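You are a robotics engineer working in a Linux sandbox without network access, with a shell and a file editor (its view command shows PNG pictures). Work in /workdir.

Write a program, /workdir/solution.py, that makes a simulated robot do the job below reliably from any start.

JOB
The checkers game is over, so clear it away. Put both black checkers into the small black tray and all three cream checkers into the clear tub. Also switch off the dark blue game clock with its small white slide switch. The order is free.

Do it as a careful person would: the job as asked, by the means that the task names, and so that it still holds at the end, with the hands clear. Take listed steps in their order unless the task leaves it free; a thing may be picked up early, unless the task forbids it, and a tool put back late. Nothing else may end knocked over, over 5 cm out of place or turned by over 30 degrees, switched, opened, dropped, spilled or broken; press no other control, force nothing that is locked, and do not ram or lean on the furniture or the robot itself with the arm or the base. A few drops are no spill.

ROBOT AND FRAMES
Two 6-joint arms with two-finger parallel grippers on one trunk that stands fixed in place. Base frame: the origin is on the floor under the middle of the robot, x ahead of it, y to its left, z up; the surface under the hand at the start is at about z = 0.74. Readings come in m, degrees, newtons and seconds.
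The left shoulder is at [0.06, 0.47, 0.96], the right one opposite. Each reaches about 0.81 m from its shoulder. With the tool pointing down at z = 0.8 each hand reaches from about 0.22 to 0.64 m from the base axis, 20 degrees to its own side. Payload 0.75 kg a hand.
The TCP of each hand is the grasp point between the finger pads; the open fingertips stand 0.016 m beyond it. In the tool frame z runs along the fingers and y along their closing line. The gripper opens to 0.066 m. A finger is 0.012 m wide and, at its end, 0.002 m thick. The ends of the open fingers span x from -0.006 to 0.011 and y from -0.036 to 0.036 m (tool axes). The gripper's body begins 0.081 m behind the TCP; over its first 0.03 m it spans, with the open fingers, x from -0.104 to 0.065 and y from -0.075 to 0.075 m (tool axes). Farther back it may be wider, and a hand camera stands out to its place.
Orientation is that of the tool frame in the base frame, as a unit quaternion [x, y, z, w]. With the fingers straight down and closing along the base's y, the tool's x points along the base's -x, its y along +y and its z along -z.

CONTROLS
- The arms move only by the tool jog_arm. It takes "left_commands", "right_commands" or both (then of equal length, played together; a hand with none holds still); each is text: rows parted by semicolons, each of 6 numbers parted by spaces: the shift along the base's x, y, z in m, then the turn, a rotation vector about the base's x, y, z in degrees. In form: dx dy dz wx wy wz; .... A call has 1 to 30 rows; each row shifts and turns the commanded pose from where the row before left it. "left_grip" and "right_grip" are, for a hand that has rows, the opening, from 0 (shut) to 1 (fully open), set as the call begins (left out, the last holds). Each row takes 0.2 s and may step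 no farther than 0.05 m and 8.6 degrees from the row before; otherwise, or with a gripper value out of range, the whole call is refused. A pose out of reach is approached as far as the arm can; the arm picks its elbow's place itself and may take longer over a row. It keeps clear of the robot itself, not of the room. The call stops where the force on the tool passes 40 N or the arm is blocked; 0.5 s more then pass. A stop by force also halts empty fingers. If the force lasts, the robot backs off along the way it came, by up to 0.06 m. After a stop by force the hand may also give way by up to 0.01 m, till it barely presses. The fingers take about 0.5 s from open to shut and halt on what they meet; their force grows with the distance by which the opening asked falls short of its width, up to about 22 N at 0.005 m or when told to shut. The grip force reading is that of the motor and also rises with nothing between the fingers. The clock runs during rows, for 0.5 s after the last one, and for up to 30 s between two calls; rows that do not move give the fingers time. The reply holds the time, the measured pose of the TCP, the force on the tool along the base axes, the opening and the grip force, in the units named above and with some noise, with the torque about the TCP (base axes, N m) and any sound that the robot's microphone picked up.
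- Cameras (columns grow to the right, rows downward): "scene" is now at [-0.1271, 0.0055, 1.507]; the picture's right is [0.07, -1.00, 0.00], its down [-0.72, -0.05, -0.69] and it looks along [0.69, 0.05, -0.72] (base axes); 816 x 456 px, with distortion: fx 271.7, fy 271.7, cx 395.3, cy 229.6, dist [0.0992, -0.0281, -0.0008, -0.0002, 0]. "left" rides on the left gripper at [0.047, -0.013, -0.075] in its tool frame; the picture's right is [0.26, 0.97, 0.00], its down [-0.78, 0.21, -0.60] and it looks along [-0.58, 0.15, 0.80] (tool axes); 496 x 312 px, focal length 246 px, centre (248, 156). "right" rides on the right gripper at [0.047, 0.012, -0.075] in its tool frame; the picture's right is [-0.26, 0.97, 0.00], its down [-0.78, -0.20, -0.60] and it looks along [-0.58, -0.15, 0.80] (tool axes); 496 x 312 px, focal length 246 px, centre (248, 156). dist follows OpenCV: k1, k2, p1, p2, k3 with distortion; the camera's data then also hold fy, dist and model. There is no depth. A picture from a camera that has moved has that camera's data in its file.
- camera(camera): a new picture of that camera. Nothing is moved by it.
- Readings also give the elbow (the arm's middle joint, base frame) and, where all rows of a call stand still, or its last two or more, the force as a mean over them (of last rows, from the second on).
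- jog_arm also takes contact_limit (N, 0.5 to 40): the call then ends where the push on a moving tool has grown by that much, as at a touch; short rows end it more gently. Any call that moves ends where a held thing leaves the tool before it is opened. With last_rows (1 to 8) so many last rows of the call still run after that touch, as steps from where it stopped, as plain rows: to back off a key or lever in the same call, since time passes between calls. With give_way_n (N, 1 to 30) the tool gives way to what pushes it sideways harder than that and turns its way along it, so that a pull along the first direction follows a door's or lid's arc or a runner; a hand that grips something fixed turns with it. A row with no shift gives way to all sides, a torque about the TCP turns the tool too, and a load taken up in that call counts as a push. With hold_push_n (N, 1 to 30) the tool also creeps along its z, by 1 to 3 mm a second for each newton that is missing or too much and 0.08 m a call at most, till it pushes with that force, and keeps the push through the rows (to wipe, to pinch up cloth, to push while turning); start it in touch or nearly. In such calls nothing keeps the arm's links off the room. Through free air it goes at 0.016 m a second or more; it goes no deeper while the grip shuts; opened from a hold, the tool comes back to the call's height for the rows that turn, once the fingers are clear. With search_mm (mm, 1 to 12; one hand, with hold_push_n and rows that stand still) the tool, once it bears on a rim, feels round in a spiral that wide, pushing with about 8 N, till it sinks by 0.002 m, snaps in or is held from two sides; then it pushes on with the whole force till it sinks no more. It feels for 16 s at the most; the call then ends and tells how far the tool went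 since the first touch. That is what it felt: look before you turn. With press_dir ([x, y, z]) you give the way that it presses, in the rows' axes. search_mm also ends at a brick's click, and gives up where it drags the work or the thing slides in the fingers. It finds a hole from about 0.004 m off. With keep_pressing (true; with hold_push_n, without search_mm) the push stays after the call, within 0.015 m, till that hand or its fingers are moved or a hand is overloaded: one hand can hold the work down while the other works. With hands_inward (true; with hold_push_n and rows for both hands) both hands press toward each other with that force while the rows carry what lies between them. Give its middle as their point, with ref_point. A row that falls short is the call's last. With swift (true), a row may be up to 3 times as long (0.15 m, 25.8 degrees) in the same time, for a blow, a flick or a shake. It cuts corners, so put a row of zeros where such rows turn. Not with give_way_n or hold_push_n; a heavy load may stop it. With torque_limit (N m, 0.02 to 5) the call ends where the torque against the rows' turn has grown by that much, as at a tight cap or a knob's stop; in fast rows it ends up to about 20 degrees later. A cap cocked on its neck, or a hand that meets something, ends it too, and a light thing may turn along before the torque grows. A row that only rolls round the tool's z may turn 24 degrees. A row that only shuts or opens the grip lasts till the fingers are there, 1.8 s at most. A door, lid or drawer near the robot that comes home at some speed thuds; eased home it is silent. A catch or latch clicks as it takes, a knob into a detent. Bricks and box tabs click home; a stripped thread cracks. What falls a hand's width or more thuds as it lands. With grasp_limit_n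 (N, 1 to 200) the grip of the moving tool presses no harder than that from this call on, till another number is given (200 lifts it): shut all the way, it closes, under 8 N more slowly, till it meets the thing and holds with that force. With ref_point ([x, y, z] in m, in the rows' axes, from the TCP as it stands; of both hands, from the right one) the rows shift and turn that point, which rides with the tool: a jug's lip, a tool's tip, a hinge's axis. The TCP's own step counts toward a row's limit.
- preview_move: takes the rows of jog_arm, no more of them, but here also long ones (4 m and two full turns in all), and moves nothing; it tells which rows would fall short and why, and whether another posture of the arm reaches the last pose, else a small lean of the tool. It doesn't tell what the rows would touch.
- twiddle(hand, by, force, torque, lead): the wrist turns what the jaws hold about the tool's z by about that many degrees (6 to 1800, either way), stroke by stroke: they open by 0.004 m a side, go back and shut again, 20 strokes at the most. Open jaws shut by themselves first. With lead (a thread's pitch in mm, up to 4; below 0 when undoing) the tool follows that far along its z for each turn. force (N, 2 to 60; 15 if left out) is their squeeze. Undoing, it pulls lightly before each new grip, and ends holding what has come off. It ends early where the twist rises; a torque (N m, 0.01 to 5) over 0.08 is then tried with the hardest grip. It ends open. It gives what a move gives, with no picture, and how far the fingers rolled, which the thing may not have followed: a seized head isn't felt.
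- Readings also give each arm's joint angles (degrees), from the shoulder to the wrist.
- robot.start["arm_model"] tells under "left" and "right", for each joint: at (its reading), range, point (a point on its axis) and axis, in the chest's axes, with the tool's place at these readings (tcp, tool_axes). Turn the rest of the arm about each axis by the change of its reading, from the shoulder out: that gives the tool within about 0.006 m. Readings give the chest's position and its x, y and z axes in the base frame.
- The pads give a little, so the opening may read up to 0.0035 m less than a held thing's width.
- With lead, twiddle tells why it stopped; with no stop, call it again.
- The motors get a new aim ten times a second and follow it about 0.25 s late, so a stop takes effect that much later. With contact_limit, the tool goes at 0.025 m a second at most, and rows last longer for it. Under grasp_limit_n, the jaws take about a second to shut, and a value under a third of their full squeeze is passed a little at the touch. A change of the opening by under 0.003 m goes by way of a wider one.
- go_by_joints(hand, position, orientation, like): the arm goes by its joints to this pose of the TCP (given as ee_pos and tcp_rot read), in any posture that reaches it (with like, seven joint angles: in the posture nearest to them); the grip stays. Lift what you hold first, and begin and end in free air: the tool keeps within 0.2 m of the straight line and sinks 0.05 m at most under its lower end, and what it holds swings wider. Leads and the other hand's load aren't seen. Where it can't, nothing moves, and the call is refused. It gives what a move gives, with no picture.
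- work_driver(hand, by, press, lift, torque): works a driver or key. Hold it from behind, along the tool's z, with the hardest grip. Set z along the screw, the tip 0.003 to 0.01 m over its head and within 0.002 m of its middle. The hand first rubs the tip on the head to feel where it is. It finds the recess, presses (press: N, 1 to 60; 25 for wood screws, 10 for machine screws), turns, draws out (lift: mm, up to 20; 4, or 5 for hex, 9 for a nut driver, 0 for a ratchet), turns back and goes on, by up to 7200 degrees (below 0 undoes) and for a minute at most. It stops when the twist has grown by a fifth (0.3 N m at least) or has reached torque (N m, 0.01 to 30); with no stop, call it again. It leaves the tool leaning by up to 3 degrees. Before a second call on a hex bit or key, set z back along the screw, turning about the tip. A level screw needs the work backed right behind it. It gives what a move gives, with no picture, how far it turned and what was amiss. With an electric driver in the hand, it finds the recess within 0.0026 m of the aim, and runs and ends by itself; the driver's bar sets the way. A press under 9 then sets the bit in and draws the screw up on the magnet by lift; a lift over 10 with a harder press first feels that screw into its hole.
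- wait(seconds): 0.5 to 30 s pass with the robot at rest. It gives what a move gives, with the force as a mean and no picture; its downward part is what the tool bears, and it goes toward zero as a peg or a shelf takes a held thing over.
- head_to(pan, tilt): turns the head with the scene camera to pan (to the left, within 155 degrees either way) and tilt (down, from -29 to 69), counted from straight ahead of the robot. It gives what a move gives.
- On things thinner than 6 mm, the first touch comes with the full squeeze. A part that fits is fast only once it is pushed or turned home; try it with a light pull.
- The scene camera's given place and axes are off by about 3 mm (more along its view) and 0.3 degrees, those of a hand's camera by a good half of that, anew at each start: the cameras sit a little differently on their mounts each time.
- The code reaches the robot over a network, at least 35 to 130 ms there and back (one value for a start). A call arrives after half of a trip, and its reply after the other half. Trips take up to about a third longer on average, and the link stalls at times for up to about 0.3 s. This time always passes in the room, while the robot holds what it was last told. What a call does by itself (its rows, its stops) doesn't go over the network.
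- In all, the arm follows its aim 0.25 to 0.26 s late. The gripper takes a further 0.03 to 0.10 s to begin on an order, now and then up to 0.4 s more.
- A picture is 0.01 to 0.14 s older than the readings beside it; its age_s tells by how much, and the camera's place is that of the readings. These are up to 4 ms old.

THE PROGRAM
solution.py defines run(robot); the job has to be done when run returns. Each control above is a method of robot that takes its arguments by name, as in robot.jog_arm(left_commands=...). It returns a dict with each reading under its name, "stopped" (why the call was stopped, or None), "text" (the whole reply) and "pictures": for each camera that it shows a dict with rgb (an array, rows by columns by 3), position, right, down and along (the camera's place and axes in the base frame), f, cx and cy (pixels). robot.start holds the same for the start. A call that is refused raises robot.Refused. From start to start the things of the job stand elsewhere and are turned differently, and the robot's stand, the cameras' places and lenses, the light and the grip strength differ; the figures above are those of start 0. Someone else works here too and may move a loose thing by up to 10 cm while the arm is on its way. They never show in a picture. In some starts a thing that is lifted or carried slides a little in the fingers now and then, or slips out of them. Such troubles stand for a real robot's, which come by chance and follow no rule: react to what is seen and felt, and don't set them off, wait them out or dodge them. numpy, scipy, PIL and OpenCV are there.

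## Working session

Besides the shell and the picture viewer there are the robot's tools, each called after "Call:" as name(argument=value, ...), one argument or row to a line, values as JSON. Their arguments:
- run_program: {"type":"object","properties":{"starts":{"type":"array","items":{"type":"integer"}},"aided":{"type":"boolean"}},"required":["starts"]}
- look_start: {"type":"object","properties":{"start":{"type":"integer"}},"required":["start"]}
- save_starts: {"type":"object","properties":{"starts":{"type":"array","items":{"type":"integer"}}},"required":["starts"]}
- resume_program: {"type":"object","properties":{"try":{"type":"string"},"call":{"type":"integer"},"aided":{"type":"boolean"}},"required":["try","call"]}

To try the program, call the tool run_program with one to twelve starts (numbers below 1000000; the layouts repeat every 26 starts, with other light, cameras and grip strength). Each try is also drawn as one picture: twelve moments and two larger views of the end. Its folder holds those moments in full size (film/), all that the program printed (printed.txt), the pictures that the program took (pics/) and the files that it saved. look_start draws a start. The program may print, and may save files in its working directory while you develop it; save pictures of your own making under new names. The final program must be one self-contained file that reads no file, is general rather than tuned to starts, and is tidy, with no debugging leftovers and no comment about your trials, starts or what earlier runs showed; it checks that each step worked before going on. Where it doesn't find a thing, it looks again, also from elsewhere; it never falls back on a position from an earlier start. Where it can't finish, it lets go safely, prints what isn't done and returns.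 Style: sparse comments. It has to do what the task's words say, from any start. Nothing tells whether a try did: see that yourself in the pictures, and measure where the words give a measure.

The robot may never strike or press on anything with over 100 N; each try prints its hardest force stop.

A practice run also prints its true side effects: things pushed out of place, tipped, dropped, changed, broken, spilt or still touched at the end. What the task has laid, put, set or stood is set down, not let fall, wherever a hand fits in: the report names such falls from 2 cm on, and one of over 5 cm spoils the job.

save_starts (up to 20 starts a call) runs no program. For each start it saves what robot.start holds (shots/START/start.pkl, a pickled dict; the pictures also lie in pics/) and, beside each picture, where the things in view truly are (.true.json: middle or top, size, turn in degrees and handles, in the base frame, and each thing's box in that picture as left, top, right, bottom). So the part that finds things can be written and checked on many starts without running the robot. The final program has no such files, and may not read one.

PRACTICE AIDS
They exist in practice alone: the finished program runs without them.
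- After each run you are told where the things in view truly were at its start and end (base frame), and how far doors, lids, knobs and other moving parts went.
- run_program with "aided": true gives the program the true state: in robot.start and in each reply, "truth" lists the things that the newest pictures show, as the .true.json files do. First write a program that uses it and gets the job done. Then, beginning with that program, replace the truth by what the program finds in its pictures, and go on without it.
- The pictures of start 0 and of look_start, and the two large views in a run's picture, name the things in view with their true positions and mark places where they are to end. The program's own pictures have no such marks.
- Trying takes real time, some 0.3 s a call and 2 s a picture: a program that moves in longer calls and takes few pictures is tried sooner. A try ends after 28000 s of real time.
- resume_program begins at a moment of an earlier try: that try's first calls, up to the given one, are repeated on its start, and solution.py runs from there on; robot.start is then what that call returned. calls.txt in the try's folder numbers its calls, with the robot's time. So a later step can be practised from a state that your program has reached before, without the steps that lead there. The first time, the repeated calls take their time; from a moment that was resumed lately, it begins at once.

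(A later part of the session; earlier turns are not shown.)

View /workdir/dev/m.png

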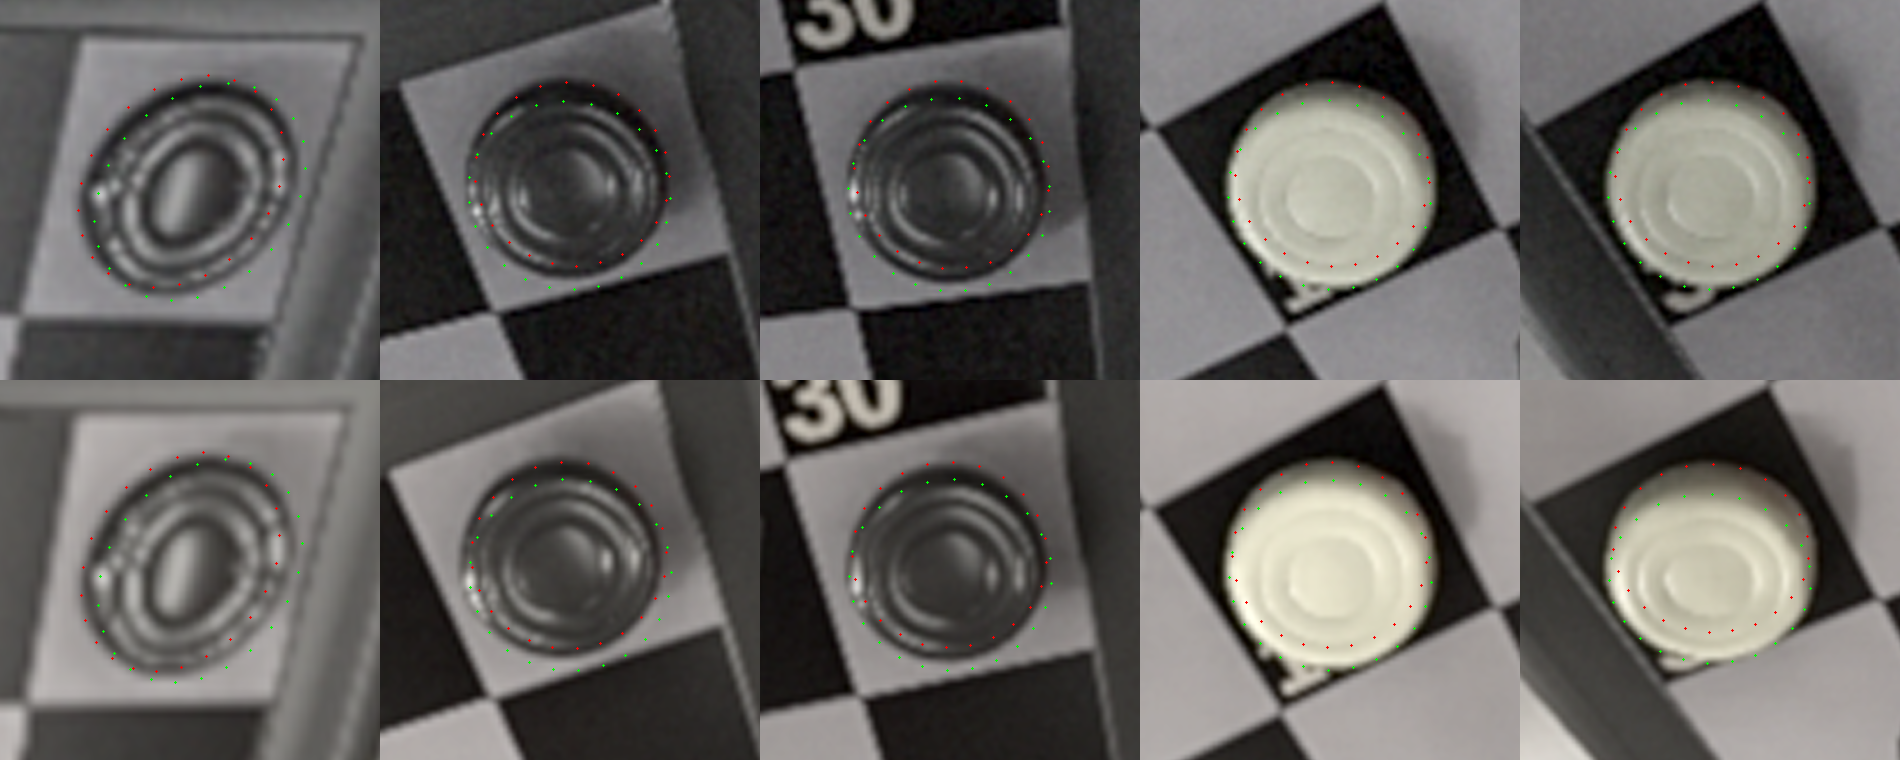

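```bash
cd /workdir; ls -la . src dev; cat src/a_vision.py
```

```text
.:
total 36
drwxr-xr-x  8 agent agent 4096 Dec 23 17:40 .
drwxr-xr-x 22 root  root  4096 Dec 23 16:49 ..
drwxr-xr-x  2 agent agent 4096 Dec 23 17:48 dev
drwxr-xr-x  2 agent agent 4096 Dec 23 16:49 pics
drwxr-xr-x  6 agent agent 4096 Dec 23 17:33 runs
drwxr-xr-x 28 agent agent 4096 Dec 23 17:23 shots
-rw-r--r--  1 agent agent 3185 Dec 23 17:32 solution.py
drwxr-xr-x  2 agent agent 4096 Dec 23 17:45 src
drwxr-xr-x  3 agent agent 4096 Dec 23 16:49 start0

dev:
total 3000
drwxr-xr-x 2 agent agent    4096 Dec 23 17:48 .
drwxr-xr-x 8 agent agent    4096 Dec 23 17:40 ..
-rw-r--r-- 1 agent agent    1233 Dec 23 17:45 base.py
-rw-r--r-- 1 agent agent    2128 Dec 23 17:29 e1.py
-rw-r--r-- 1 agent agent    1148 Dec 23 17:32 e2.py
-rw-r--r-- 1 agent agent    2037 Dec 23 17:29 explib.py
-rw-r--r-- 1 agent agent    1401 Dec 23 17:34 fing.py
-rw-r--r-- 1 agent agent    3203 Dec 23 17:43 fing2.py
-rw-r--r-- 1 agent agent    1711 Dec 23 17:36 kin.py
-rw-r--r-- 1 agent agent     451 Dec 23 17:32 lg.py
-rw-r--r-- 1 agent agent 1498255 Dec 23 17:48 m.png
-rw-r--r-- 1 agent agent 1489510 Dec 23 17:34 m2.png
-rw-r--r-- 1 agent agent     321 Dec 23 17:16 mont.py
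-rw-r--r-- 1 agent agent    1364 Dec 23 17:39 t1.py
-rw-r--r-- 1 agent agent    1267 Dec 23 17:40 t2.py
-rw-r--r-- 1 agent agent    2824 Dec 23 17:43 t3.py
-rw-r--r-- 1 agent agent    2821 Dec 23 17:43 t3b.py
-rw-r--r-- 1 agent agent     808 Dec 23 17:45 t4.py
-rw-r--r-- 1 agent agent    3676 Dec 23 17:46 t5.py
-rw-r--r-- 1 agent agent    3204 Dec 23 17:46 t6.py
-rw-r--r-- 1 agent agent    1781 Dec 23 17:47 t7.py
-rw-r--r-- 1 agent agent    1228 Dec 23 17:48 t8.py

src:
total 28
drwxr-xr-x 2 agent agent  4096 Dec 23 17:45 .
drwxr-xr-x 8 agent agent  4096 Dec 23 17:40 ..
-rw-r--r-- 1 agent agent 11308 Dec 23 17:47 a_vision.py
-rw-r--r-- 1 agent agent  4691 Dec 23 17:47 b_eye.py
"""Put the checkers away (black: tray, cream: tub) and switch the game clock off.

The head camera finds the things by their edges. Close up, each hand finds its own true pose from the
edges of the board or the clock, since the arm's readings are off by several degrees.
"""
import copy
import itertools

import cv2
import numpy as np
from scipy.ndimage import map_coordinates
from scipy.spatial.transform import Rotation

TABLE = 0.74
BOARD_TOP, SQUARE, BOARD_HALF = 0.758, 0.02775, 0.125
CHECKER_RADIUS, CHECKER_HEIGHT = 0.0105, 0.0055
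DECK = 0.758
KNOB_ON, KNOB_OFF = np.array([-0.035, -0.064]), np.array([-0.035, -0.052])
UP = np.array([0.0, 0.0, 1.0])


def turn(vector):
    return Rotation.from_rotvec(vector).as_matrix()


def turn_vector(matrix):
    return Rotation.from_matrix(matrix).as_rotvec()


def to_base(pose, points):
    """Points of a thing that stands at pose (x, y, yaw), in the base frame."""
    return points @ turn(UP * pose[2]).T + [pose[0], pose[1], 0]


def to_thing(pose, points):
    return (points - np.array([pose[0], pose[1], 0])) @ turn(UP * pose[2])


def grid(xs, ys, z):
    x, y = np.meshgrid(xs, ys, indexing="ij")
    return np.stack([x, y, np.full_like(x, z)], -1)


def sample(image, uv):
    return map_coordinates(image, [uv[..., 1], uv[..., 0]], order=1, mode="nearest")


class View:
    """A picture with its camera. `clear` marks the pixels that the robot doesn't cover."""

    def __init__(self, picture):
        self.rgb = np.asarray(picture["rgb"], np.float32)
        self.grey = cv2.GaussianBlur(self.rgb.mean(2), (0, 0), 0.7)
        self.clear = np.ones(self.grey.shape, np.uint8)
        self.position = np.array(picture["position"], float)
        self.axes = np.array([picture["right"], picture["down"], picture["along"]], float).T
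        self.focal = np.array([picture["f"], picture.get("fy", picture["f"])])
        self.centre = np.array([picture["cx"], picture["cy"]])
        self.dist = picture.get("dist")

    def placed(self, position, axes):
        view = copy.copy(self)
        view.position, view.axes = position, axes
        return view

    def project(self, points):
        local = (points - self.position) @ self.axes
        xy = np.clip(local[..., :2] / np.maximum(local[..., 2:], 1e-3), -20, 20)
        if self.dist is not None:
            k1, k2, p1, p2, k3 = self.dist
            x, y = xy[..., 0], xy[..., 1]
            r2 = np.minimum(x * x + y * y, 3.0)
            gain = 1 + r2 * (k1 + r2 * (k2 + r2 * k3))
            xy = np.stack([x * gain + 2 * p1 * x * y + p2 * (r2 + 2 * x * x),
                           y * gain + 2 * p2 * x * y + p1 * (r2 + 2 * y * y)], -1)
        return xy * self.focal + self.centre

    def shows(self, uv):
        rows, columns = self.clear.shape
        u, v = np.rint(uv[..., 0]).astype(int), np.rint(uv[..., 1]).astype(int)
        inside = (u > 1) & (v > 1) & (u < columns - 2) & (v < rows - 2)
        return inside & (self.clear[np.clip(v, 0, rows - 1), np.clip(u, 0, columns - 1)] > 0)

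    def cover(self, points, margin):
        hull = cv2.convexHull(np.rint(self.project(points)).astype(np.int32))
        cv2.fillConvexPoly(self.clear, hull, 0)
        cv2.polylines(self.clear, [hull], True, 0, 2 * margin)

    def flatten(self, points):
        """The colours at a grid of points, and which of them can be seen."""
        uv = self.project(points).astype(np.float32)
        colours = cv2.remap(self.rgb, uv[..., 0], uv[..., 1], cv2.INTER_CUBIC, borderMode=cv2.BORDER_REPLICATE)
        return np.maximum(colours, 0), self.shows(uv)


class Edges:
    """Samples of a thing's edges. Seen from above, the brighter side lies to the left of each one's way."""

    def __init__(self, spacing):
        self.spacing = spacing
        self.points, self.ways, self.faces = np.zeros((3, 0, 3))

    def line(self, start, end, face=UP):
        """`face` is the side from which this edge shows."""
        start, end = np.array(start, float), np.array(end, float)
        length = np.linalg.norm(end - start)
        count = max(1, round(length / self.spacing))
        self.points = np.r_[self.points, start + np.outer((np.arange(count) + 0.5) / count, end - start)]
        self.ways = np.r_[self.ways, np.tile((end - start) / length, (count, 1))]
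        self.faces = np.r_[self.faces, np.tile(face, (count, 1))]

    def patch(self, near, far, right, left):
        """A bright rectangle; near and far are (x, z)."""
        corners = [(near[0], right, near[1]), (far[0], right, far[1]),
                   (far[0], left, far[1]), (near[0], left, near[1])]
        for k in range(4):
            self.line(corners[k - 1], corners[k])

    def body(self, top, foot, see_through=False):
        """The outline of a body darker than the table, from its top and foot rims (anticlockwise)."""
        for k in range(len(top)):
            outward = np.cross(top[k] - top[k - 1], top[k] - foot[k])
            self.line(top[k], top[k - 1], -outward)
            self.line(foot[k], foot[k - 1], outward)
            if see_through:
                self.line(top[k - 1], top[k], outward)

    def seen_from(self, eye):
        shown = np.sum(self.faces * (eye - self.points), 1) > 0
        return self.points[shown], self.ways[shown]


def rim(half_x, half_y, radius, z):
    """A rectangle with round corners, anticlockwise."""
    corners = []
    for k, (sx, sy) in enumerate([(1, 1), (-1, 1), (-1, -1), (1, -1)]):
        for angle in np.pi / 2 * (k + np.array([0, 0.5, 1] if radius else [0])):
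            corners.append([sx * (half_x - radius) + radius * np.cos(angle),
                            sy * (half_y - radius) + radius * np.sin(angle), z])
    return np.array(corners)


def board_edges():
    edges = Edges(0.005)
    for i, j in itertools.product(range(8), repeat=2):
        if (i + j) % 2:
            corners = rim(SQUARE / 2, SQUARE / 2, 0, BOARD_TOP) + [(i - 3.5) * SQUARE, (j - 3.5) * SQUARE, 0]
            for k in range(4):
                way = corners[k] - corners[k - 1]
                edges.line(corners[k - 1] + 0.15 * way, corners[k] - 0.15 * way)
    edges.body(rim(BOARD_HALF, BOARD_HALF, 0, 0.7595), rim(0.1245, 0.1245, 0, 0.745))
    return edges


def clock_edges():
    edges = Edges(0.004)
    for right, left in ((-0.0688, -0.0057), (0.0057, 0.0688)):
        edges.patch((-0.0118, 0.7689), (0.0006, 0.7879), right, left)
    for y in (-0.006, 0.026, 0.058):
        edges.patch((-0.0448, 0.763), (-0.0292, 0.763), y - 0.0114, y + 0.0114)
    front, half, foot, deck = -0.0536, 0.0797, 0.7434, 0.7572
    profile = [(front, deck), (-0.0174, deck), (0.0044, 0.7913), (0.03, 0.7913)]
    for side in (-1, 1):
        for (x0, z0), (x1, z1) in zip(profile, profile[1:]):
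            edges.line(*[(x0, side * half, z0), (x1, side * half, z1)][::side], face=(0, -side, 0))
        edges.line(*[(front, side * half, foot), (-front, side * half, foot)][::side], face=(0, side, 0))
    edges.line((front, -half, deck), (front, half, deck), face=(1, 0, 0))
    edges.line((front, -half, foot), (front, half, foot), face=(-1, 0, 0))
    edges.line((-0.018, -0.075, deck), (-0.018, 0.075, deck))
    return edges


def vessel_edges(top, foot, see_through):
    edges = Edges(0.005)
    edges.body(rim(*top), rim(*foot), see_through)
    return edges


def edge_normals(view, points, ways):
    """Pixels of edge samples and their unit normals, towards the bright side."""
    uv = view.project(points)
    way = view.project(points + 1e-4 * ways) - uv
    way /= np.linalg.norm(way, axis=-1, keepdims=True) + 1e-12
    return uv, np.stack([way[..., 1], -way[..., 0]], -1)


def find_edges(view, uv, normal, reach, contrast):
    """How far along its normal each edge really lies, and whether it was found."""
    steps = np.arange(-reach - 1, reach + 1.01, 0.5)
    profile = sample(view.grey, uv[:, None] + steps[:, None] * normal[:, None])
    rise = profile[:, 2:] - profile[:, :-2]
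    rows = np.arange(len(uv))
    peak = 1 + np.argmax(rise[:, 1:-1] * (1 - 0.3 * np.abs(steps[2:-2]) / reach), 1)
    before, top, after = (rise[rows, peak + k] for k in (-1, 0, 1))
    bend = np.minimum(before - 2 * top + after, -1e-6)
    offset = steps[1 + peak] + 0.5 * np.clip(0.5 * (before - after) / bend, -1, 1)
    found = (top > contrast * (profile[rows, peak + 1] + 20)) & (np.abs(offset) < reach)
    return offset, found & view.shows(uv + offset[:, None] * normal)


def fit_edges(arrange, start, spread, reaches, contrast=0.06):
    """Fit the parameters from which arrange() gives (view, points, ways), near `start` as `spread` allows.

    Returns them, the number of edge samples that fit and their share of those in sight.
    """
    x = np.array(start, float)
    fits = in_sight = 0
    for reach in reaches:
        view, points, ways = arrange(x)
        uv, normal = edge_normals(view, points, ways)
        offset, found = find_edges(view, uv, normal, reach, contrast)
        slopes = []
        for nudge in np.diag(spread) * 1e-3:
            view, points, _ = arrange(x + nudge)
            slopes.append(np.sum((view.project(points) - uv) * normal, 1) * 1e3)
        slopes = np.array(slopes).T
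        step = np.zeros(len(x))
        for scale in np.array([0.6, 0.4, 0.25, 0.25]) * reach:
            weighted = slopes.T * found / (1 + ((offset - slopes @ step) / scale) ** 2) ** 2
            step = np.linalg.solve(weighted @ slopes + 9 * np.eye(len(x)),
                                   weighted @ offset - 9 * (x - start) / spread)
        x += step * spread
        fits, in_sight = np.sum(found & (np.abs(offset - slopes @ step) < 1)), view.shows(uv).sum()
    return x, fits, fits / max(in_sight, 1)


def search_table(view, edges, yaws, area, softness):
    """Poses in `area` (x from, to, y from, to) at which the edges match the head camera's picture, best first."""
    cell, half = 0.0025, 72
    xs, ys = (np.arange(low - half * cell, high + half * cell, cell) for low, high in (area[:2], area[2:]))
    eye = view.position - [xs.mean(), ys.mean(), 0]
    level_of = lambda points: np.rint((points[:, 2] - TABLE) / 0.0063).astype(int)
    layers = {}
    for level in set(level_of(edges.points)):
        colours, seen = view.flatten(grid(xs, ys, edges.points[level_of(edges.points) == level, 2].mean()))
        slope = np.array(np.gradient(cv2.GaussianBlur(np.log(colours.mean(2) + 20), (0, 0), 1)))
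        layers[level] = (slope * seen / (np.hypot(*slope) + softness)).astype(np.float32)
    matches = []
    for yaw in yaws:
        spin = turn(UP * yaw)
        points, ways = (part @ spin.T for part in edges.seen_from(eye @ spin))
        cells = np.rint(points[:, :2] / cell).astype(int) + half
        score = np.zeros((len(xs) - 2 * half, len(ys) - 2 * half), np.float32)
        for level, (i, j), (way_x, way_y, _) in zip(level_of(points), cells, ways):
            window = layers[level][:, i:i + score.shape[0], j:j + score.shape[1]]
            score += np.float32(way_x) * window[1] - np.float32(way_y) * window[0]
        peaks = np.argwhere((score == cv2.dilate(score, np.ones((15, 15)))) & (score > 0.15 * len(points)))
        matches += [(score[i, j] / len(points), np.array([xs[i + half], ys[j + half], yaw])) for i, j in peaks]
    return sorted(matches, key=lambda match: -match[0])
```

```bash
cd /workdir; cat src/b_eye.py; cat dev/base.py dev/lg.py dev/explib.py dev/kin.py dev/mont.py
```

```text
# A finger in the tool frame, y counted outward from its pad.
TIP = np.array([0.0036, 0.0, 0.0165])
FINGER_OUTLINE = np.array([[0.0132, 0.0166, -0.0115], [0.0088, 0.0002, 0.0165],
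                           [-0.0015, 0.0, 0.0165], [-0.0114, 0.0028, -0.0115]])
FINGER_SECTIONS = [(0.0165, -0.0015, 0.0088, 0.0, 0.002), (-0.0315, -0.019, 0.0165, 0.003, 0.022),
                   (-0.037, -0.021, 0.019, 0.003, 0.022), (-0.045, -0.024, 0.028, 0.003, 0.022),
                   (-0.062, -0.022, 0.026, 0.003, 0.022)]


def finger_hulls(width):
    """Corners of the convex pieces of both fingers."""
    rings = [np.array([[x, y, z] for x in (back, front) for y in (inner, outer)])
             for z, back, front, inner, outer in FINGER_SECTIONS]
    return [(np.r_[lower, upper] + [0, width / 2, 0]) * [1, side, 1]
            for side in (-1, 1) for lower, upper in zip(rings, rings[1:])]


class Eye:
    """A hand's camera, and what it has shown of the error in the hand's readings."""

    def __init__(self, picture, position, axes):
        view = View(picture)
        self.given_place = (view.position - position) @ axes
        self.place = self.given_place
        self.lens = Rotation.from_matrix(axes.T @ view.axes).as_matrix()
        self.calibration_fits = 0
        self.error = np.zeros(6)

    def calibrate(self, picture, width):
        """Find where the camera sits on its mount from the fingertips in its picture."""
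        edges = Edges(0.002)
        for side in (-1, 1):
            outline = ((FINGER_OUTLINE + [0, width / 2, 0]) * [1, side, 1])[::-side]
            for start, end in zip(outline, outline[1:]):
                edges.line(start, end)
        view = View(picture)
        arrange = lambda x: (view.placed(self.given_place + x, self.lens), edges.points, edges.ways)
        shift, fits, _ = max((fit_edges(arrange, np.zeros(3), np.full(3, 0.005), reaches, 0.15)
                              for reaches in ([16, 10, 5, 3, 2], [8, 5, 3, 2])), key=lambda fit: fit[1])
        if fits >= max(30, self.calibration_fits):
            self.place, self.calibration_fits = self.given_place + shift, fits

    def view(self, picture, width):
        view = View(picture)
        view.tool_axes = view.axes @ self.lens.T
        view.tool_position = view.position - view.tool_axes @ self.given_place
        in_tool = view.placed(self.place, self.lens)
        for hull in finger_hulls(width):
            in_tool.cover(hull, 3)
        return self.corrected(view, self.error)

    def corrected(self, view, error):
        axes = turn(error[3:]) @ view.tool_axes
        return view.placed(view.tool_position + error[:3] + axes @ self.place, axes @ self.lens)

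    def guesses(self, view, points, ways):
        """The errors, up to 9 degrees round the present one, with which the edges match best."""
        slope = np.array(np.gradient(cv2.GaussianBlur(np.log(view.grey + 20), (0, 0), 2.5)))
        slope *= view.clear / (np.hypot(*slope) + 0.02)
        normal = edge_normals(view, points, ways)[1]
        leans, twists = np.radians(np.arange(-9, 9.1, 0.9)), np.radians(np.arange(-10, 10.1, 2))
        ranked = []
        for change in itertools.product(leans, leans, twists):
            error = self.error + np.r_[0, 0, 0, change]
            uv = self.corrected(view, error).project(points)
            seen = view.shows(uv)
            u, v = np.rint(uv[seen]).astype(int).T
            ranked.append((np.sum(slope[1, v, u] * normal[seen, 0] + slope[0, v, u] * normal[seen, 1]), error))
        best = []
        for _, error in sorted(ranked, key=lambda entry: -entry[0])[:300]:
            if all(np.linalg.norm(error - other) > np.radians(2.5) for other in best):
                best.append(error)
        return best[:8]

    def locate(self, view, edges, pose, search=False):
        """The view with its true place, from a thing's edges; None if they don't fit."""
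        points, ways = edges.seen_from(to_thing(pose, view.position))
        points, ways = to_base(pose, points), ways @ turn(UP * pose[2]).T
        arrange = lambda x: (self.corrected(view, x), points, ways)
        spread = np.array([0.02, 0.02, 0.01, 0.06, 0.06, 0.06] if search else [0.004] * 3 + [0.015] * 3)
        starts = self.guesses(view, points, ways) if search else [self.error]
        error, fits, share = max((fit_edges(arrange, start, spread, reaches) for start in starts
                                  for reaches in ([16, 10, 6, 3, 2], [6, 4, 3, 2])), key=lambda fit: fit[1] * fit[2])
        self.last = fits, share
        if fits < 40 or share < 0.6:
            return None
        self.error = error
        return self.corrected(view, error)
import sys,json,time,glob; sys.path[:0]=['/workdir/dev']
from lg import *
for f in sorted(glob.glob('/workdir/src/[a-z]_*.py')): exec(compile(open(f).read(),f,'exec'))
np.set_printoptions(linewidth=200,suppress=True,precision=1)
def start_of(run): return pickle.load(open(f'/workdir/runs/{run}/log.pkl','rb'))[0][1]
def eye_of(st,h):
    e=Eye(st['pictures'][h],np.array(st[h+'_ee_pos']),Rot.from_quat(st[h+'_tcp_rot']).as_matrix()); e.calibrate(st['pictures'][h],st[h+'_width']); return e
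def things(r): return r['truth']['things'] if isinstance(r['truth'],dict) else r['truth']
def overlay(v,edges,pose,s=2,mask=True):
    i=cv2.resize((255*(v.rgb[...,::-1]/255)**.7).astype('uint8'),None,fx=s,fy=s,interpolation=cv2.INTER_CUBIC)
    if mask:
        cs,_=cv2.findContours(cv2.resize(v.clear,None,fx=s,fy=s),cv2.RETR_LIST,cv2.CHAIN_APPROX_SIMPLE); cv2.drawContours(i,cs,-1,(255,128,0),1)
    P,W=edges.seen_from(to_thing(pose,v.position)); P=to_base(pose,P); W=W@turn(UP*pose[2]).T
    uv,n=edge_normals(v,P,W); off,f=find_edges(v,uv,n,2,.06)
    for q,o,ff,sh in zip(uv,off,f,v.shows(uv)):
        if sh: cv2.circle(i,tuple(np.rint((q+.5)*s-.5).astype(int).tolist()),1,(0,255,0) if ff and abs(o)<1 else (0,0,255),-1)
    return i
import pickle,cv2,numpy as np,sys
sys.path.insert(0,'/workdir/dev')
from mont import mont
from scipy.spatial.transform import Rotation as Rot
def shots(run):
    L=pickle.load(open(f'/workdir/runs/{run}/log.pkl','rb'))
    return {t:(r,c) for t,r,c,_ in L if c is not None}
def pic(c): return list(c['pictures'].values())[0]
def bgr(c,s=1): return cv2.resize(np.ascontiguousarray(pic(c)['rgb'][...,::-1]),None,fx=s,fy=s,interpolation=cv2.INTER_CUBIC)
import numpy as np, pickle, cv2
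from scipy.spatial.transform import Rotation as Rot
DOWN=Rot.from_quat([0,1,0,0])
SH={'left':np.array([.06,.47,.96]),'right':np.array([.06,-.47,.96])}
def trot(yaw,tilt=0,az=None):
    az=yaw if az is None else az
    a=np.radians(az)
    return Rot.from_rotvec(np.array([np.sin(a),-np.cos(a),0])*np.radians(tilt))*Rot.from_euler('z',yaw,degrees=True)*DOWN
class X:
    def __init__(s,robot):
        s.robot=robot; s.r=robot.start; s.log=[]
        s.cmd={h:s.pose(h) for h in SH}
        s.log.append(('start',robot.start,None,dict(s.cmd)))
    def pose(s,h): return np.array(s.r[h+'_ee_pos']),Rot.from_quat(s.r[h+'_tcp_rot'])
    def jog(s,h,dp,dr,n=None,tag='jog',still=0,**kw):
        dp=np.array(dp,float); dr=np.array(dr,float)
        if n is None: n=int(max(1,np.ceil(np.linalg.norm(dp)/.025),np.ceil(np.linalg.norm(dr)/6)))
        row=' '.join('%.6f'%v for v in np.r_[dp,dr]/n)
        s.r=s.robot.jog_arm(**{h+'_commands':';'.join([row]*n+['0 0 0 0 0 0']*still)},**kw)
        p,R=s.cmd[h]; s.cmd[h]=(p+dp,Rot.from_rotvec(dr,degrees=True)*R)
        s.log.append((tag,s.r,None,dict(s.cmd)))
        if s.r['stopped']: print('stopped',s.r['stopped'])
    def move(s,h,p,R,grip=None,settle=0,verbose=False):
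        p=np.array(p,float)
        kw={} if grip is None else {h+'_grip':grip}
        s.jog(h,p-s.cmd[h][0],(R*s.cmd[h][1].inv()).as_rotvec(degrees=True),still=2,**kw)
        for k in range(settle+1):
            q,Q=s.pose(h); e=p-q; er=(R*Q.inv()).as_rotvec(degrees=True)
            if verbose: print('  ',h,k,(e*1000).round(1),er.round(2),s.r[h+'_ft_force'])
            if k<settle: s.jog(h,e,er,still=1)
    def shot(s,cam,tag):
        r=s.robot.camera(camera=cam)
        s.log.append((tag,s.r,r,dict(s.cmd))); return r
    def save(s): pickle.dump([(a,b,c,{h:(p,R.as_quat()) for h,(p,R) in d.items()}) for a,b,c,d in s.log],open('log.pkl','wb'))
def truth(r,name): return [t for t in (r['truth']['things'] if isinstance(r['truth'],dict) else r['truth']) if t['name']==name]
import sys; sys.path.insert(0,'/workdir/dev')
from lg import *
J=[0,1,3,4,5,6]
class Kin:
    def __init__(s,m,chest):
        s.q0=np.radians(m['at'])[J]; s.pt=np.array(m['point'])[J]+chest; s.ax=np.array(m['axis'])[J]; s.ax/=np.linalg.norm(s.ax,axis=1)[:,None]
        s.tcp=np.array(m['tcp'])+chest; s.R=Rot.from_matrix(np.array(m['tool_axes']).T)
    def fk(s,q):
        R=Rot.identity(); t=np.zeros(3); ax=[];pt=[]
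        for a,p,d in zip(s.ax,s.pt,q-s.q0):
            ax.append(R.apply(a)); pt.append(R.apply(p)+t)
            r=Rot.from_rotvec(a*d); t=t+R.apply(p-r.apply(p)); R=R*r
        p=R.apply(s.tcp)+t; ax=np.array(ax)
        return p,R*s.R,np.r_[np.cross(ax,p-np.array(pt)).T,ax.T]
if __name__=='__main__':
    np.set_printoptions(linewidth=200,suppress=True,precision=2)
    L=pickle.load(open(f'/workdir/runs/{sys.argv[1]}/log.pkl','rb')); h='left'
    K=Kin(L[0][1]['arm_model'][h],np.array(L[0][1]['chest position'])); prev=None; D=[]
    for t,r,c,cmd in L:
        if c is not None: continue
        q=np.radians(r[h+'_joint angles'])[J]; p,R,Jm=K.fk(q)
        pm=np.array(r[h+'_ee_pos']);Rm=Rot.from_quat(r[h+'_tcp_rot'])
        q=q+np.linalg.solve(Jm,np.r_[pm-p,(Rm*R.inv()).as_rotvec()])
        e=np.linalg.solve(Jm,np.r_[cmd[h][0]-pm,(Rot.from_quat(cmd[h][1])*Rm.inv()).as_rotvec()])
        tau=-Jm.T@np.r_[r[h+'_ft_force'],r[h+'_moment']]
        if prev is not None:
            D.append((e,tau))
            if len(D)<30: print('dq',np.degrees(q-prev),'err',np.degrees(e),'tau',tau)
        prev=q
    E=np.degrees([d[0] for d in D]);T=np.array([d[1] for d in D])
    for j in range(6): c=np.polyfit(E[:,j],T[:,j],1); print(j,c,np.std(np.polyval(c,E[:,j])-T[:,j]).round(3))
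import sys,cv2,numpy as np
def mont(ims,cols,out):
    h=max(i.shape[0] for i in ims); w=max(i.shape[1] for i in ims)
    rows=(len(ims)+cols-1)//cols
    M=np.zeros((rows*h,cols*w,3),np.uint8)
    for k,i in enumerate(ims):
        M[k//cols*h:k//cols*h+i.shape[0],k%cols*w:k%cols*w+i.shape[1]]=i
    cv2.imwrite(out,M)
```

```bash
cd /workdir; cat dev/t2.py dev/t7.py dev/t8.py dev/t6.py; cat solution.py | tail -30; ls runs/*; ls shots/0 shots/0/pics
```

```text
import sys,json,time; sys.path[:0]=['dev','src']
from lg import *
from a_vision import *
B=board_edges(); TUB=vessel_edges((.079,.043,.022,.800),(.067,.034,.016,TABLE),True); TRAY=vessel_edges((.06,.045,.014,.761),(.054,.039,.012,TABLE),False)
for s in range(26):
    st=pickle.load(open(f'shots/{s}/start.pkl','rb')); v=View(st['pictures']['scene'])
    T={t['name']:t for t in json.load(open(f'shots/{s}/pics/000_scene.true.json'))['things']}
    out=str(s); t0=time.time()
    for name,E,soft,step,con in [('checkers board',B,.05,4,.06),('storage tub',TUB,.015,6,.012),('dish',TRAY,.15,8,.06)]:
        if name not in T: continue
        t=T[name]; c=np.array(t.get('centre',t.get('top'))[:2]); yaw=t['yaw']
        if name=='checkers board': c=c+[0,.063]; yaw=0
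        m=search_table(v,E,np.radians(np.arange(-90,90,step)),(.25,.72,-.4,.65),soft)
        p=m[0][1]; other=[a for a,b in m if np.linalg.norm(b[:2]-p[:2])>.03]
        P,W=E.seen_from(to_thing(p,v.position))
        x,n,sh=fit_edges(lambda x:(v,to_base(x,P),W@turn(UP*x[2]).T),p,np.array([.01,.01,.1]),[3,2,2],con)
        out+=' | %.2f/%.2f %6.1f %6.1f %5.1f sh %.2f'%(m[0][0],other[0] if other else 0,*(1000*(x[:2]-c)),(np.degrees(x[2])-yaw+90)%180-90,sh)
    print(out,'%.1fs'%(time.time()-t0))
from base import *
B=board_edges(); ims=[]
cell=.0006
def maps(v,P):
    col,seen=v.flatten(P)
    L=np.log(col+20); g=cv2.GaussianBlur(L.mean(2),(0,0),.9); gx,gy=np.gradient(g)
    n=gx*gx+gy*gy+.015**2
    a=np.arange(-20,21)*cell; X,Y=np.meshgrid(a,a,indexing='ij'); r=np.hypot(X,Y)+1e-9
    ring=((r>.0025)&(r<.011))/np.sqrt(r); ring/=ring.sum()
    f=lambda i,k: cv2.filter2D(i.astype('float32'),-1,k.astype('float32'))
    sc=f((gx*gx-gy*gy)/n*seen,ring*(X*X-Y*Y)/r**2)+f(2*gx*gy/n*seen,ring*2*X*Y/r**2)
    yel=(L[...,0]+L[...,1])/2-L[...,2]
    return col,seen,sc,yel
for run in['004_start0','004_start22']:
    st=start_of(run); S=shots(run); e=eye_of(st,'left')
    b=np.array([t for t in things(st) if t['name']=='checkers board'][0]['centre'])+[0,.063,0]; pose=np.array([b[0],b[1],0])
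    C=(np.array([(-3.5,3.5),(.5,3.5),(-1.5,-1.5),(.5,-3.5),(-3.5,-3.5)])*SQUARE+b[:2])
    for k,(t,(r,c)) in enumerate([x for x in S.items() if 'board' in x[0] or 'chk' in x[0]]):
        w=e.locate(e.view(pic(c),r['left_width']),B,pose,search=k==0)
        xs=np.arange(-.15,.15,cell); P=grid(xs+b[0],xs+b[1],BOARD_TOP+CHECKER_HEIGHT)
        col,seen,sc,yel=maps(w,P)
        pk=np.argwhere((sc==cv2.dilate(sc,np.ones((25,25))))&(sc>.08)&seen); out=[]; fp=0
        for i,j in pk:
            d=P[i,j,:2]-C; m=np.argmin(np.hypot(*d.T))
            if np.hypot(*d[m])<.004: out.append('%d:%.2f(%.1f,%.1f)'%(m,sc[i,j],*d[m]*1000))
            else: fp=max(fp,sc[i,j])
        print('%-11s'%t,e.last[0],round(e.last[1],2),'fp %.2f'%fp,*sorted(out))
        if k in(0,1):
            ims.append((col[::-1,::-1,::-1]*seen[::-1,::-1,None]).clip(0,255).astype('uint8')); ims.append(cv2.cvtColor((sc[::-1,::-1]*500).clip(0,255).astype('uint8'),cv2.COLOR_GRAY2BGR))
mont(ims,4,'dev/m.png')
from base import *
B=board_edges(); ims=[]
for run in['004_start0','004_start22']:
    st=start_of(run); S=shots(run); e=eye_of(st,'left')
    b=np.array([t for t in things(st) if t['name']=='checkers board'][0]['centre'])+[0,.063,0]; pose=np.array([b[0],b[1],0])
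    C=(np.array([(-3.5,3.5),(.5,3.5),(-1.5,-1.5),(.5,-3.5),(-3.5,-3.5)])*SQUARE+b[:2])
    for k,(t,(r,c)) in enumerate([x for x in S.items() if 'board' in x[0] or 'chk' in x[0]]):
        w=e.locate(e.view(pic(c),r['left_width']),B,pose,search=k==0)
        m={'board_mid':0,'chk0_low':0,'chk1_low':1,'chk2_low':2,'chk3_low':3}.get(t)
        if m is None: continue
        uv=w.project(np.r_[C[m],.761]); z=340/(np.linalg.norm(w.project(np.r_[C[m]+[.0,.0],.761]+w.axes[:,0]*.036)-uv))
        M=np.array([[z,0,190-z*uv[0]],[0,z,190-z*uv[1]]]); i=cv2.warpAffine((255*(w.rgb[...,::-1]/255)**.7).astype('uint8'),M,(380,380),flags=cv2.INTER_CUBIC)
        a=np.linspace(0,6.283,24,endpoint=False)
        for zz,col in((.758,(0,0,255)),(.7635,(0,255,0))):
            for q in w.project(np.c_[C[m][0]+.0105*np.cos(a),C[m][1]+.0105*np.sin(a),a*0+zz]): cv2.circle(i,tuple(np.rint(M@[*q,1]).astype(int).tolist()),1,col,-1)
        ims.append(i)
mont(ims,5,'dev/m.png')
from base import *
from scipy.optimize import least_squares
G0=dict(lx0=-.0118,lz0=.7691,lx1=.0009,lz1=.7877,lyi=.0056,lyo=.0691,bx=.0074,by=.0115,dz=.7575,fx=-.0535,jx=-.0185,tx=.006,tz=.791,hy=.0799,fz=.742,bjx=-.018)
class E2(Edges):
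    def line(s,a,b,face=UP):
        a,b=np.array(a,float),np.array(b,float); k=s.k; s.k+=1
        n=COUNT.setdefault(k,max(1,round(np.linalg.norm(b-a)/s.spacing)))
        s.points=np.r_[s.points,a+np.outer((np.arange(n)+.5)/n,b-a)]; s.ways=np.r_[s.ways,np.tile((b-a)/np.linalg.norm(b-a),(n,1))]; s.faces=np.r_[s.faces,np.tile(face,(n,1))]
COUNT={}
def clock(g):
    E=E2(.004); E.k=0
    for r,l in((-g['lyo'],-g['lyi']),(g['lyi'],g['lyo'])): E.patch((g['lx0'],g['lz0']),(g['lx1'],g['lz1']),r,l)
    for y in(-.006,.026,.058): E.patch((-.037-g['bx'],.763),(-.037+g['bx'],.763),y-g['by'],y+g['by'])
    prof=[(g['fx'],g['dz']),(g['jx'],g['dz']),(g['tx'],g['tz']),(.03,g['tz'])]; h=g['hy']
    for s in(-1,1):
        for a,b in zip(prof,prof[1:]): E.line(*[(a[0],s*h,a[1]),(b[0],s*h,b[1])][::s],[0,-s,0])
        E.line(*[(g['fx'],s*h,g['fz']),(.054,s*h,g['fz'])][::s],[0,s,0])
    E.line((g['fx'],-h,g['dz']),(g['fx'],h,g['dz']),[1,0,0]); E.line((g['fx'],-h,g['fz']),(g['fx'],h,g['fz']),[-1,0,0])
    E.line((g['bjx'],-.075,g['dz']),(g['bjx'],.075,g['dz']))
    return E
D=[]
for run in['004_start0','004_start22']:
    st=start_of(run); S=shots(run); e=eye_of(st,'right')
    pose=np.r_[[t for t in things(st) if t['name']=='game clock'][0]['centre'][:2],0]
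    D+=[(run+t,e,e.view(pic(c),r['right_width']),pose) for t,(r,c) in S.items() if 'clock' in t]
for s in [1,3,5,6,7,8,12,13,14]:
    st=pickle.load(open(f'shots/{s}/start.pkl','rb')); e=eye_of(st,'right')
    T={t['name']:t for t in json.load(open(f'shots/{s}/pics/000_scene.true.json'))['things']}
    D.append((str(s),e,e.view(st['pictures']['right'],.066),np.r_[T['game clock']['centre'][:2],0]))
g=dict(G0); n=len(g); ER={}
for it in range(3):
    E=clock(g); obs=[]; ims=[]
    for name,e,v,pose in D:
        e.error=ER.get(name,np.zeros(6)); w=e.locate(v,E,pose,name not in ER)
        if it in(2,): print(name,e.error[:3]*1000,np.degrees(e.error[3:]),e.last[0],round(e.last[1],2))
        if w is None: continue
        ER[name]=e.error.copy()
        shown=np.sum(E.faces*(to_thing(pose,w.position)-E.points),1)>0
        uv,nr=edge_normals(w,to_base(pose,E.points),E.ways); off,f=find_edges(w,uv,nr,3,.06)
        obs.append((name,e,v,pose,uv+off[:,None]*nr,nr,f&shown))
        if name in('004_start0clock_b','004_start22clock_d','004_start22clock_e','004_start22clock_high'): ims.append(overlay(w,E,pose,1.5))
    def res(z):
        P=clock(dict(zip(g,z))).points; out=[]
        for i,(name,e,v,pose,uv,nr,f) in enumerate(obs):
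            out.append(((e.corrected(v,z[n+6*i:n+6*i+6]).project(to_base(pose,P))-uv)*nr).sum(1)[f])
        return np.concatenate(out)
    sol=least_squares(res,np.r_[list(g.values()),np.concatenate([ER[o[0]] for o in obs])],x_scale=.001,loss='cauchy',f_scale=.5,max_nfev=12)
    g=dict(zip(g,sol.x)); print({k:round(float(v),4) for k,v in g.items()},np.median(abs(sol.fun)))
    for i,o in enumerate(obs): ER[o[0]]=sol.x[n+6*i:n+6*i+6]
mont(ims,2,'dev/m.png')
            q,Q=s.pose(h); e=p-q; er=(R*Q.inv()).as_rotvec(degrees=True)
            if verbose: print('  ',h,k,(e*1000).round(1),er.round(2),s.r[h+'_ft_force'])
            if k<settle: s.jog(h,e,er,still=1)
    def shot(s,cam,tag):
        r=s.robot.camera(camera=cam)
        s.log.append((tag,s.r,r,dict(s.cmd))); return r
    def save(s): pickle.dump([(a,b,c,{h:(p,R.as_quat()) for h,(p,R) in d.items()}) for a,b,c,d in s.log],open('log.pkl','wb'))
def truth(r,name): return [t for t in (r['truth']['things'] if isinstance(r['truth'],dict) else r['truth']) if t['name']==name]
def run(robot):
    x=X(robot); st=robot.start
    x.move('right',[.25,-.42,1.1],trot(0)); 
    # left gripper held up in front of the head camera, broadside and edge-on
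    cam=np.array(st['pictures']['scene']['position'])
    robot.head_to(pan=45,tilt=40)
    r=x.shot('scene','s0'); p=r['pictures']['scene']
    x.move('left',[.25,.3,1.1],trot(0),grip=.32)
    x.shot('scene','s1')
    robot.head_to(pan=3,tilt=46)
    x.move('left',[.40,.05,.90],trot(0),grip=.32)
    # right camera looks at left fingers from the side
    x.move('right',[.40,-.16,.93],trot(90,50),grip=1); x.shot('right','side_a'); x.shot('scene','s2')
    x.move('left',[.40,.05,.90],trot(-90),grip=.32); x.shot('right','side_b'); x.shot('scene','s3')
    x.move('left',[.40,.05,.90],trot(-90),grip=0); x.shot('right','side_c')
    x.move('left',[.40,.05,.90],trot(-90),grip=1); x.shot('right','side_d')
    x.move('left',[.4,.55,.84],trot(20),grip=1)
    x.move('left',[.4,.2,1.0],trot(0),grip=1)
    x.move('left',[.60,.33,.80],trot(0),grip=1)
    for g in [1,.8,.6,.45,.3,0]:
        x.move('left',[.60,.33,.80],trot(0),grip=g); x.shot('left','fingers_%g'%g)
    x.save()
runs/003_start0:
calls.txt
film
film.png
log.pkl
pics
printed.txt
solution.py

runs/004_start0:
calls.txt
film
film.png
log.pkl
pics
printed.txt
solution.py

runs/004_start22:
calls.txt
film
film.png
log.pkl
pics
printed.txt
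solution.py

runs/005_start9:
calls.txt
film
film.png
log.pkl
pics
printed.txt
solution.py
shots/0:
pics
start.pkl

shots/0/pics:
000_left.json
000_left.png
000_left.true.json
000_right.json
000_right.png
000_right.true.json
000_scene.json
000_scene.png
000_scene.true.json
```

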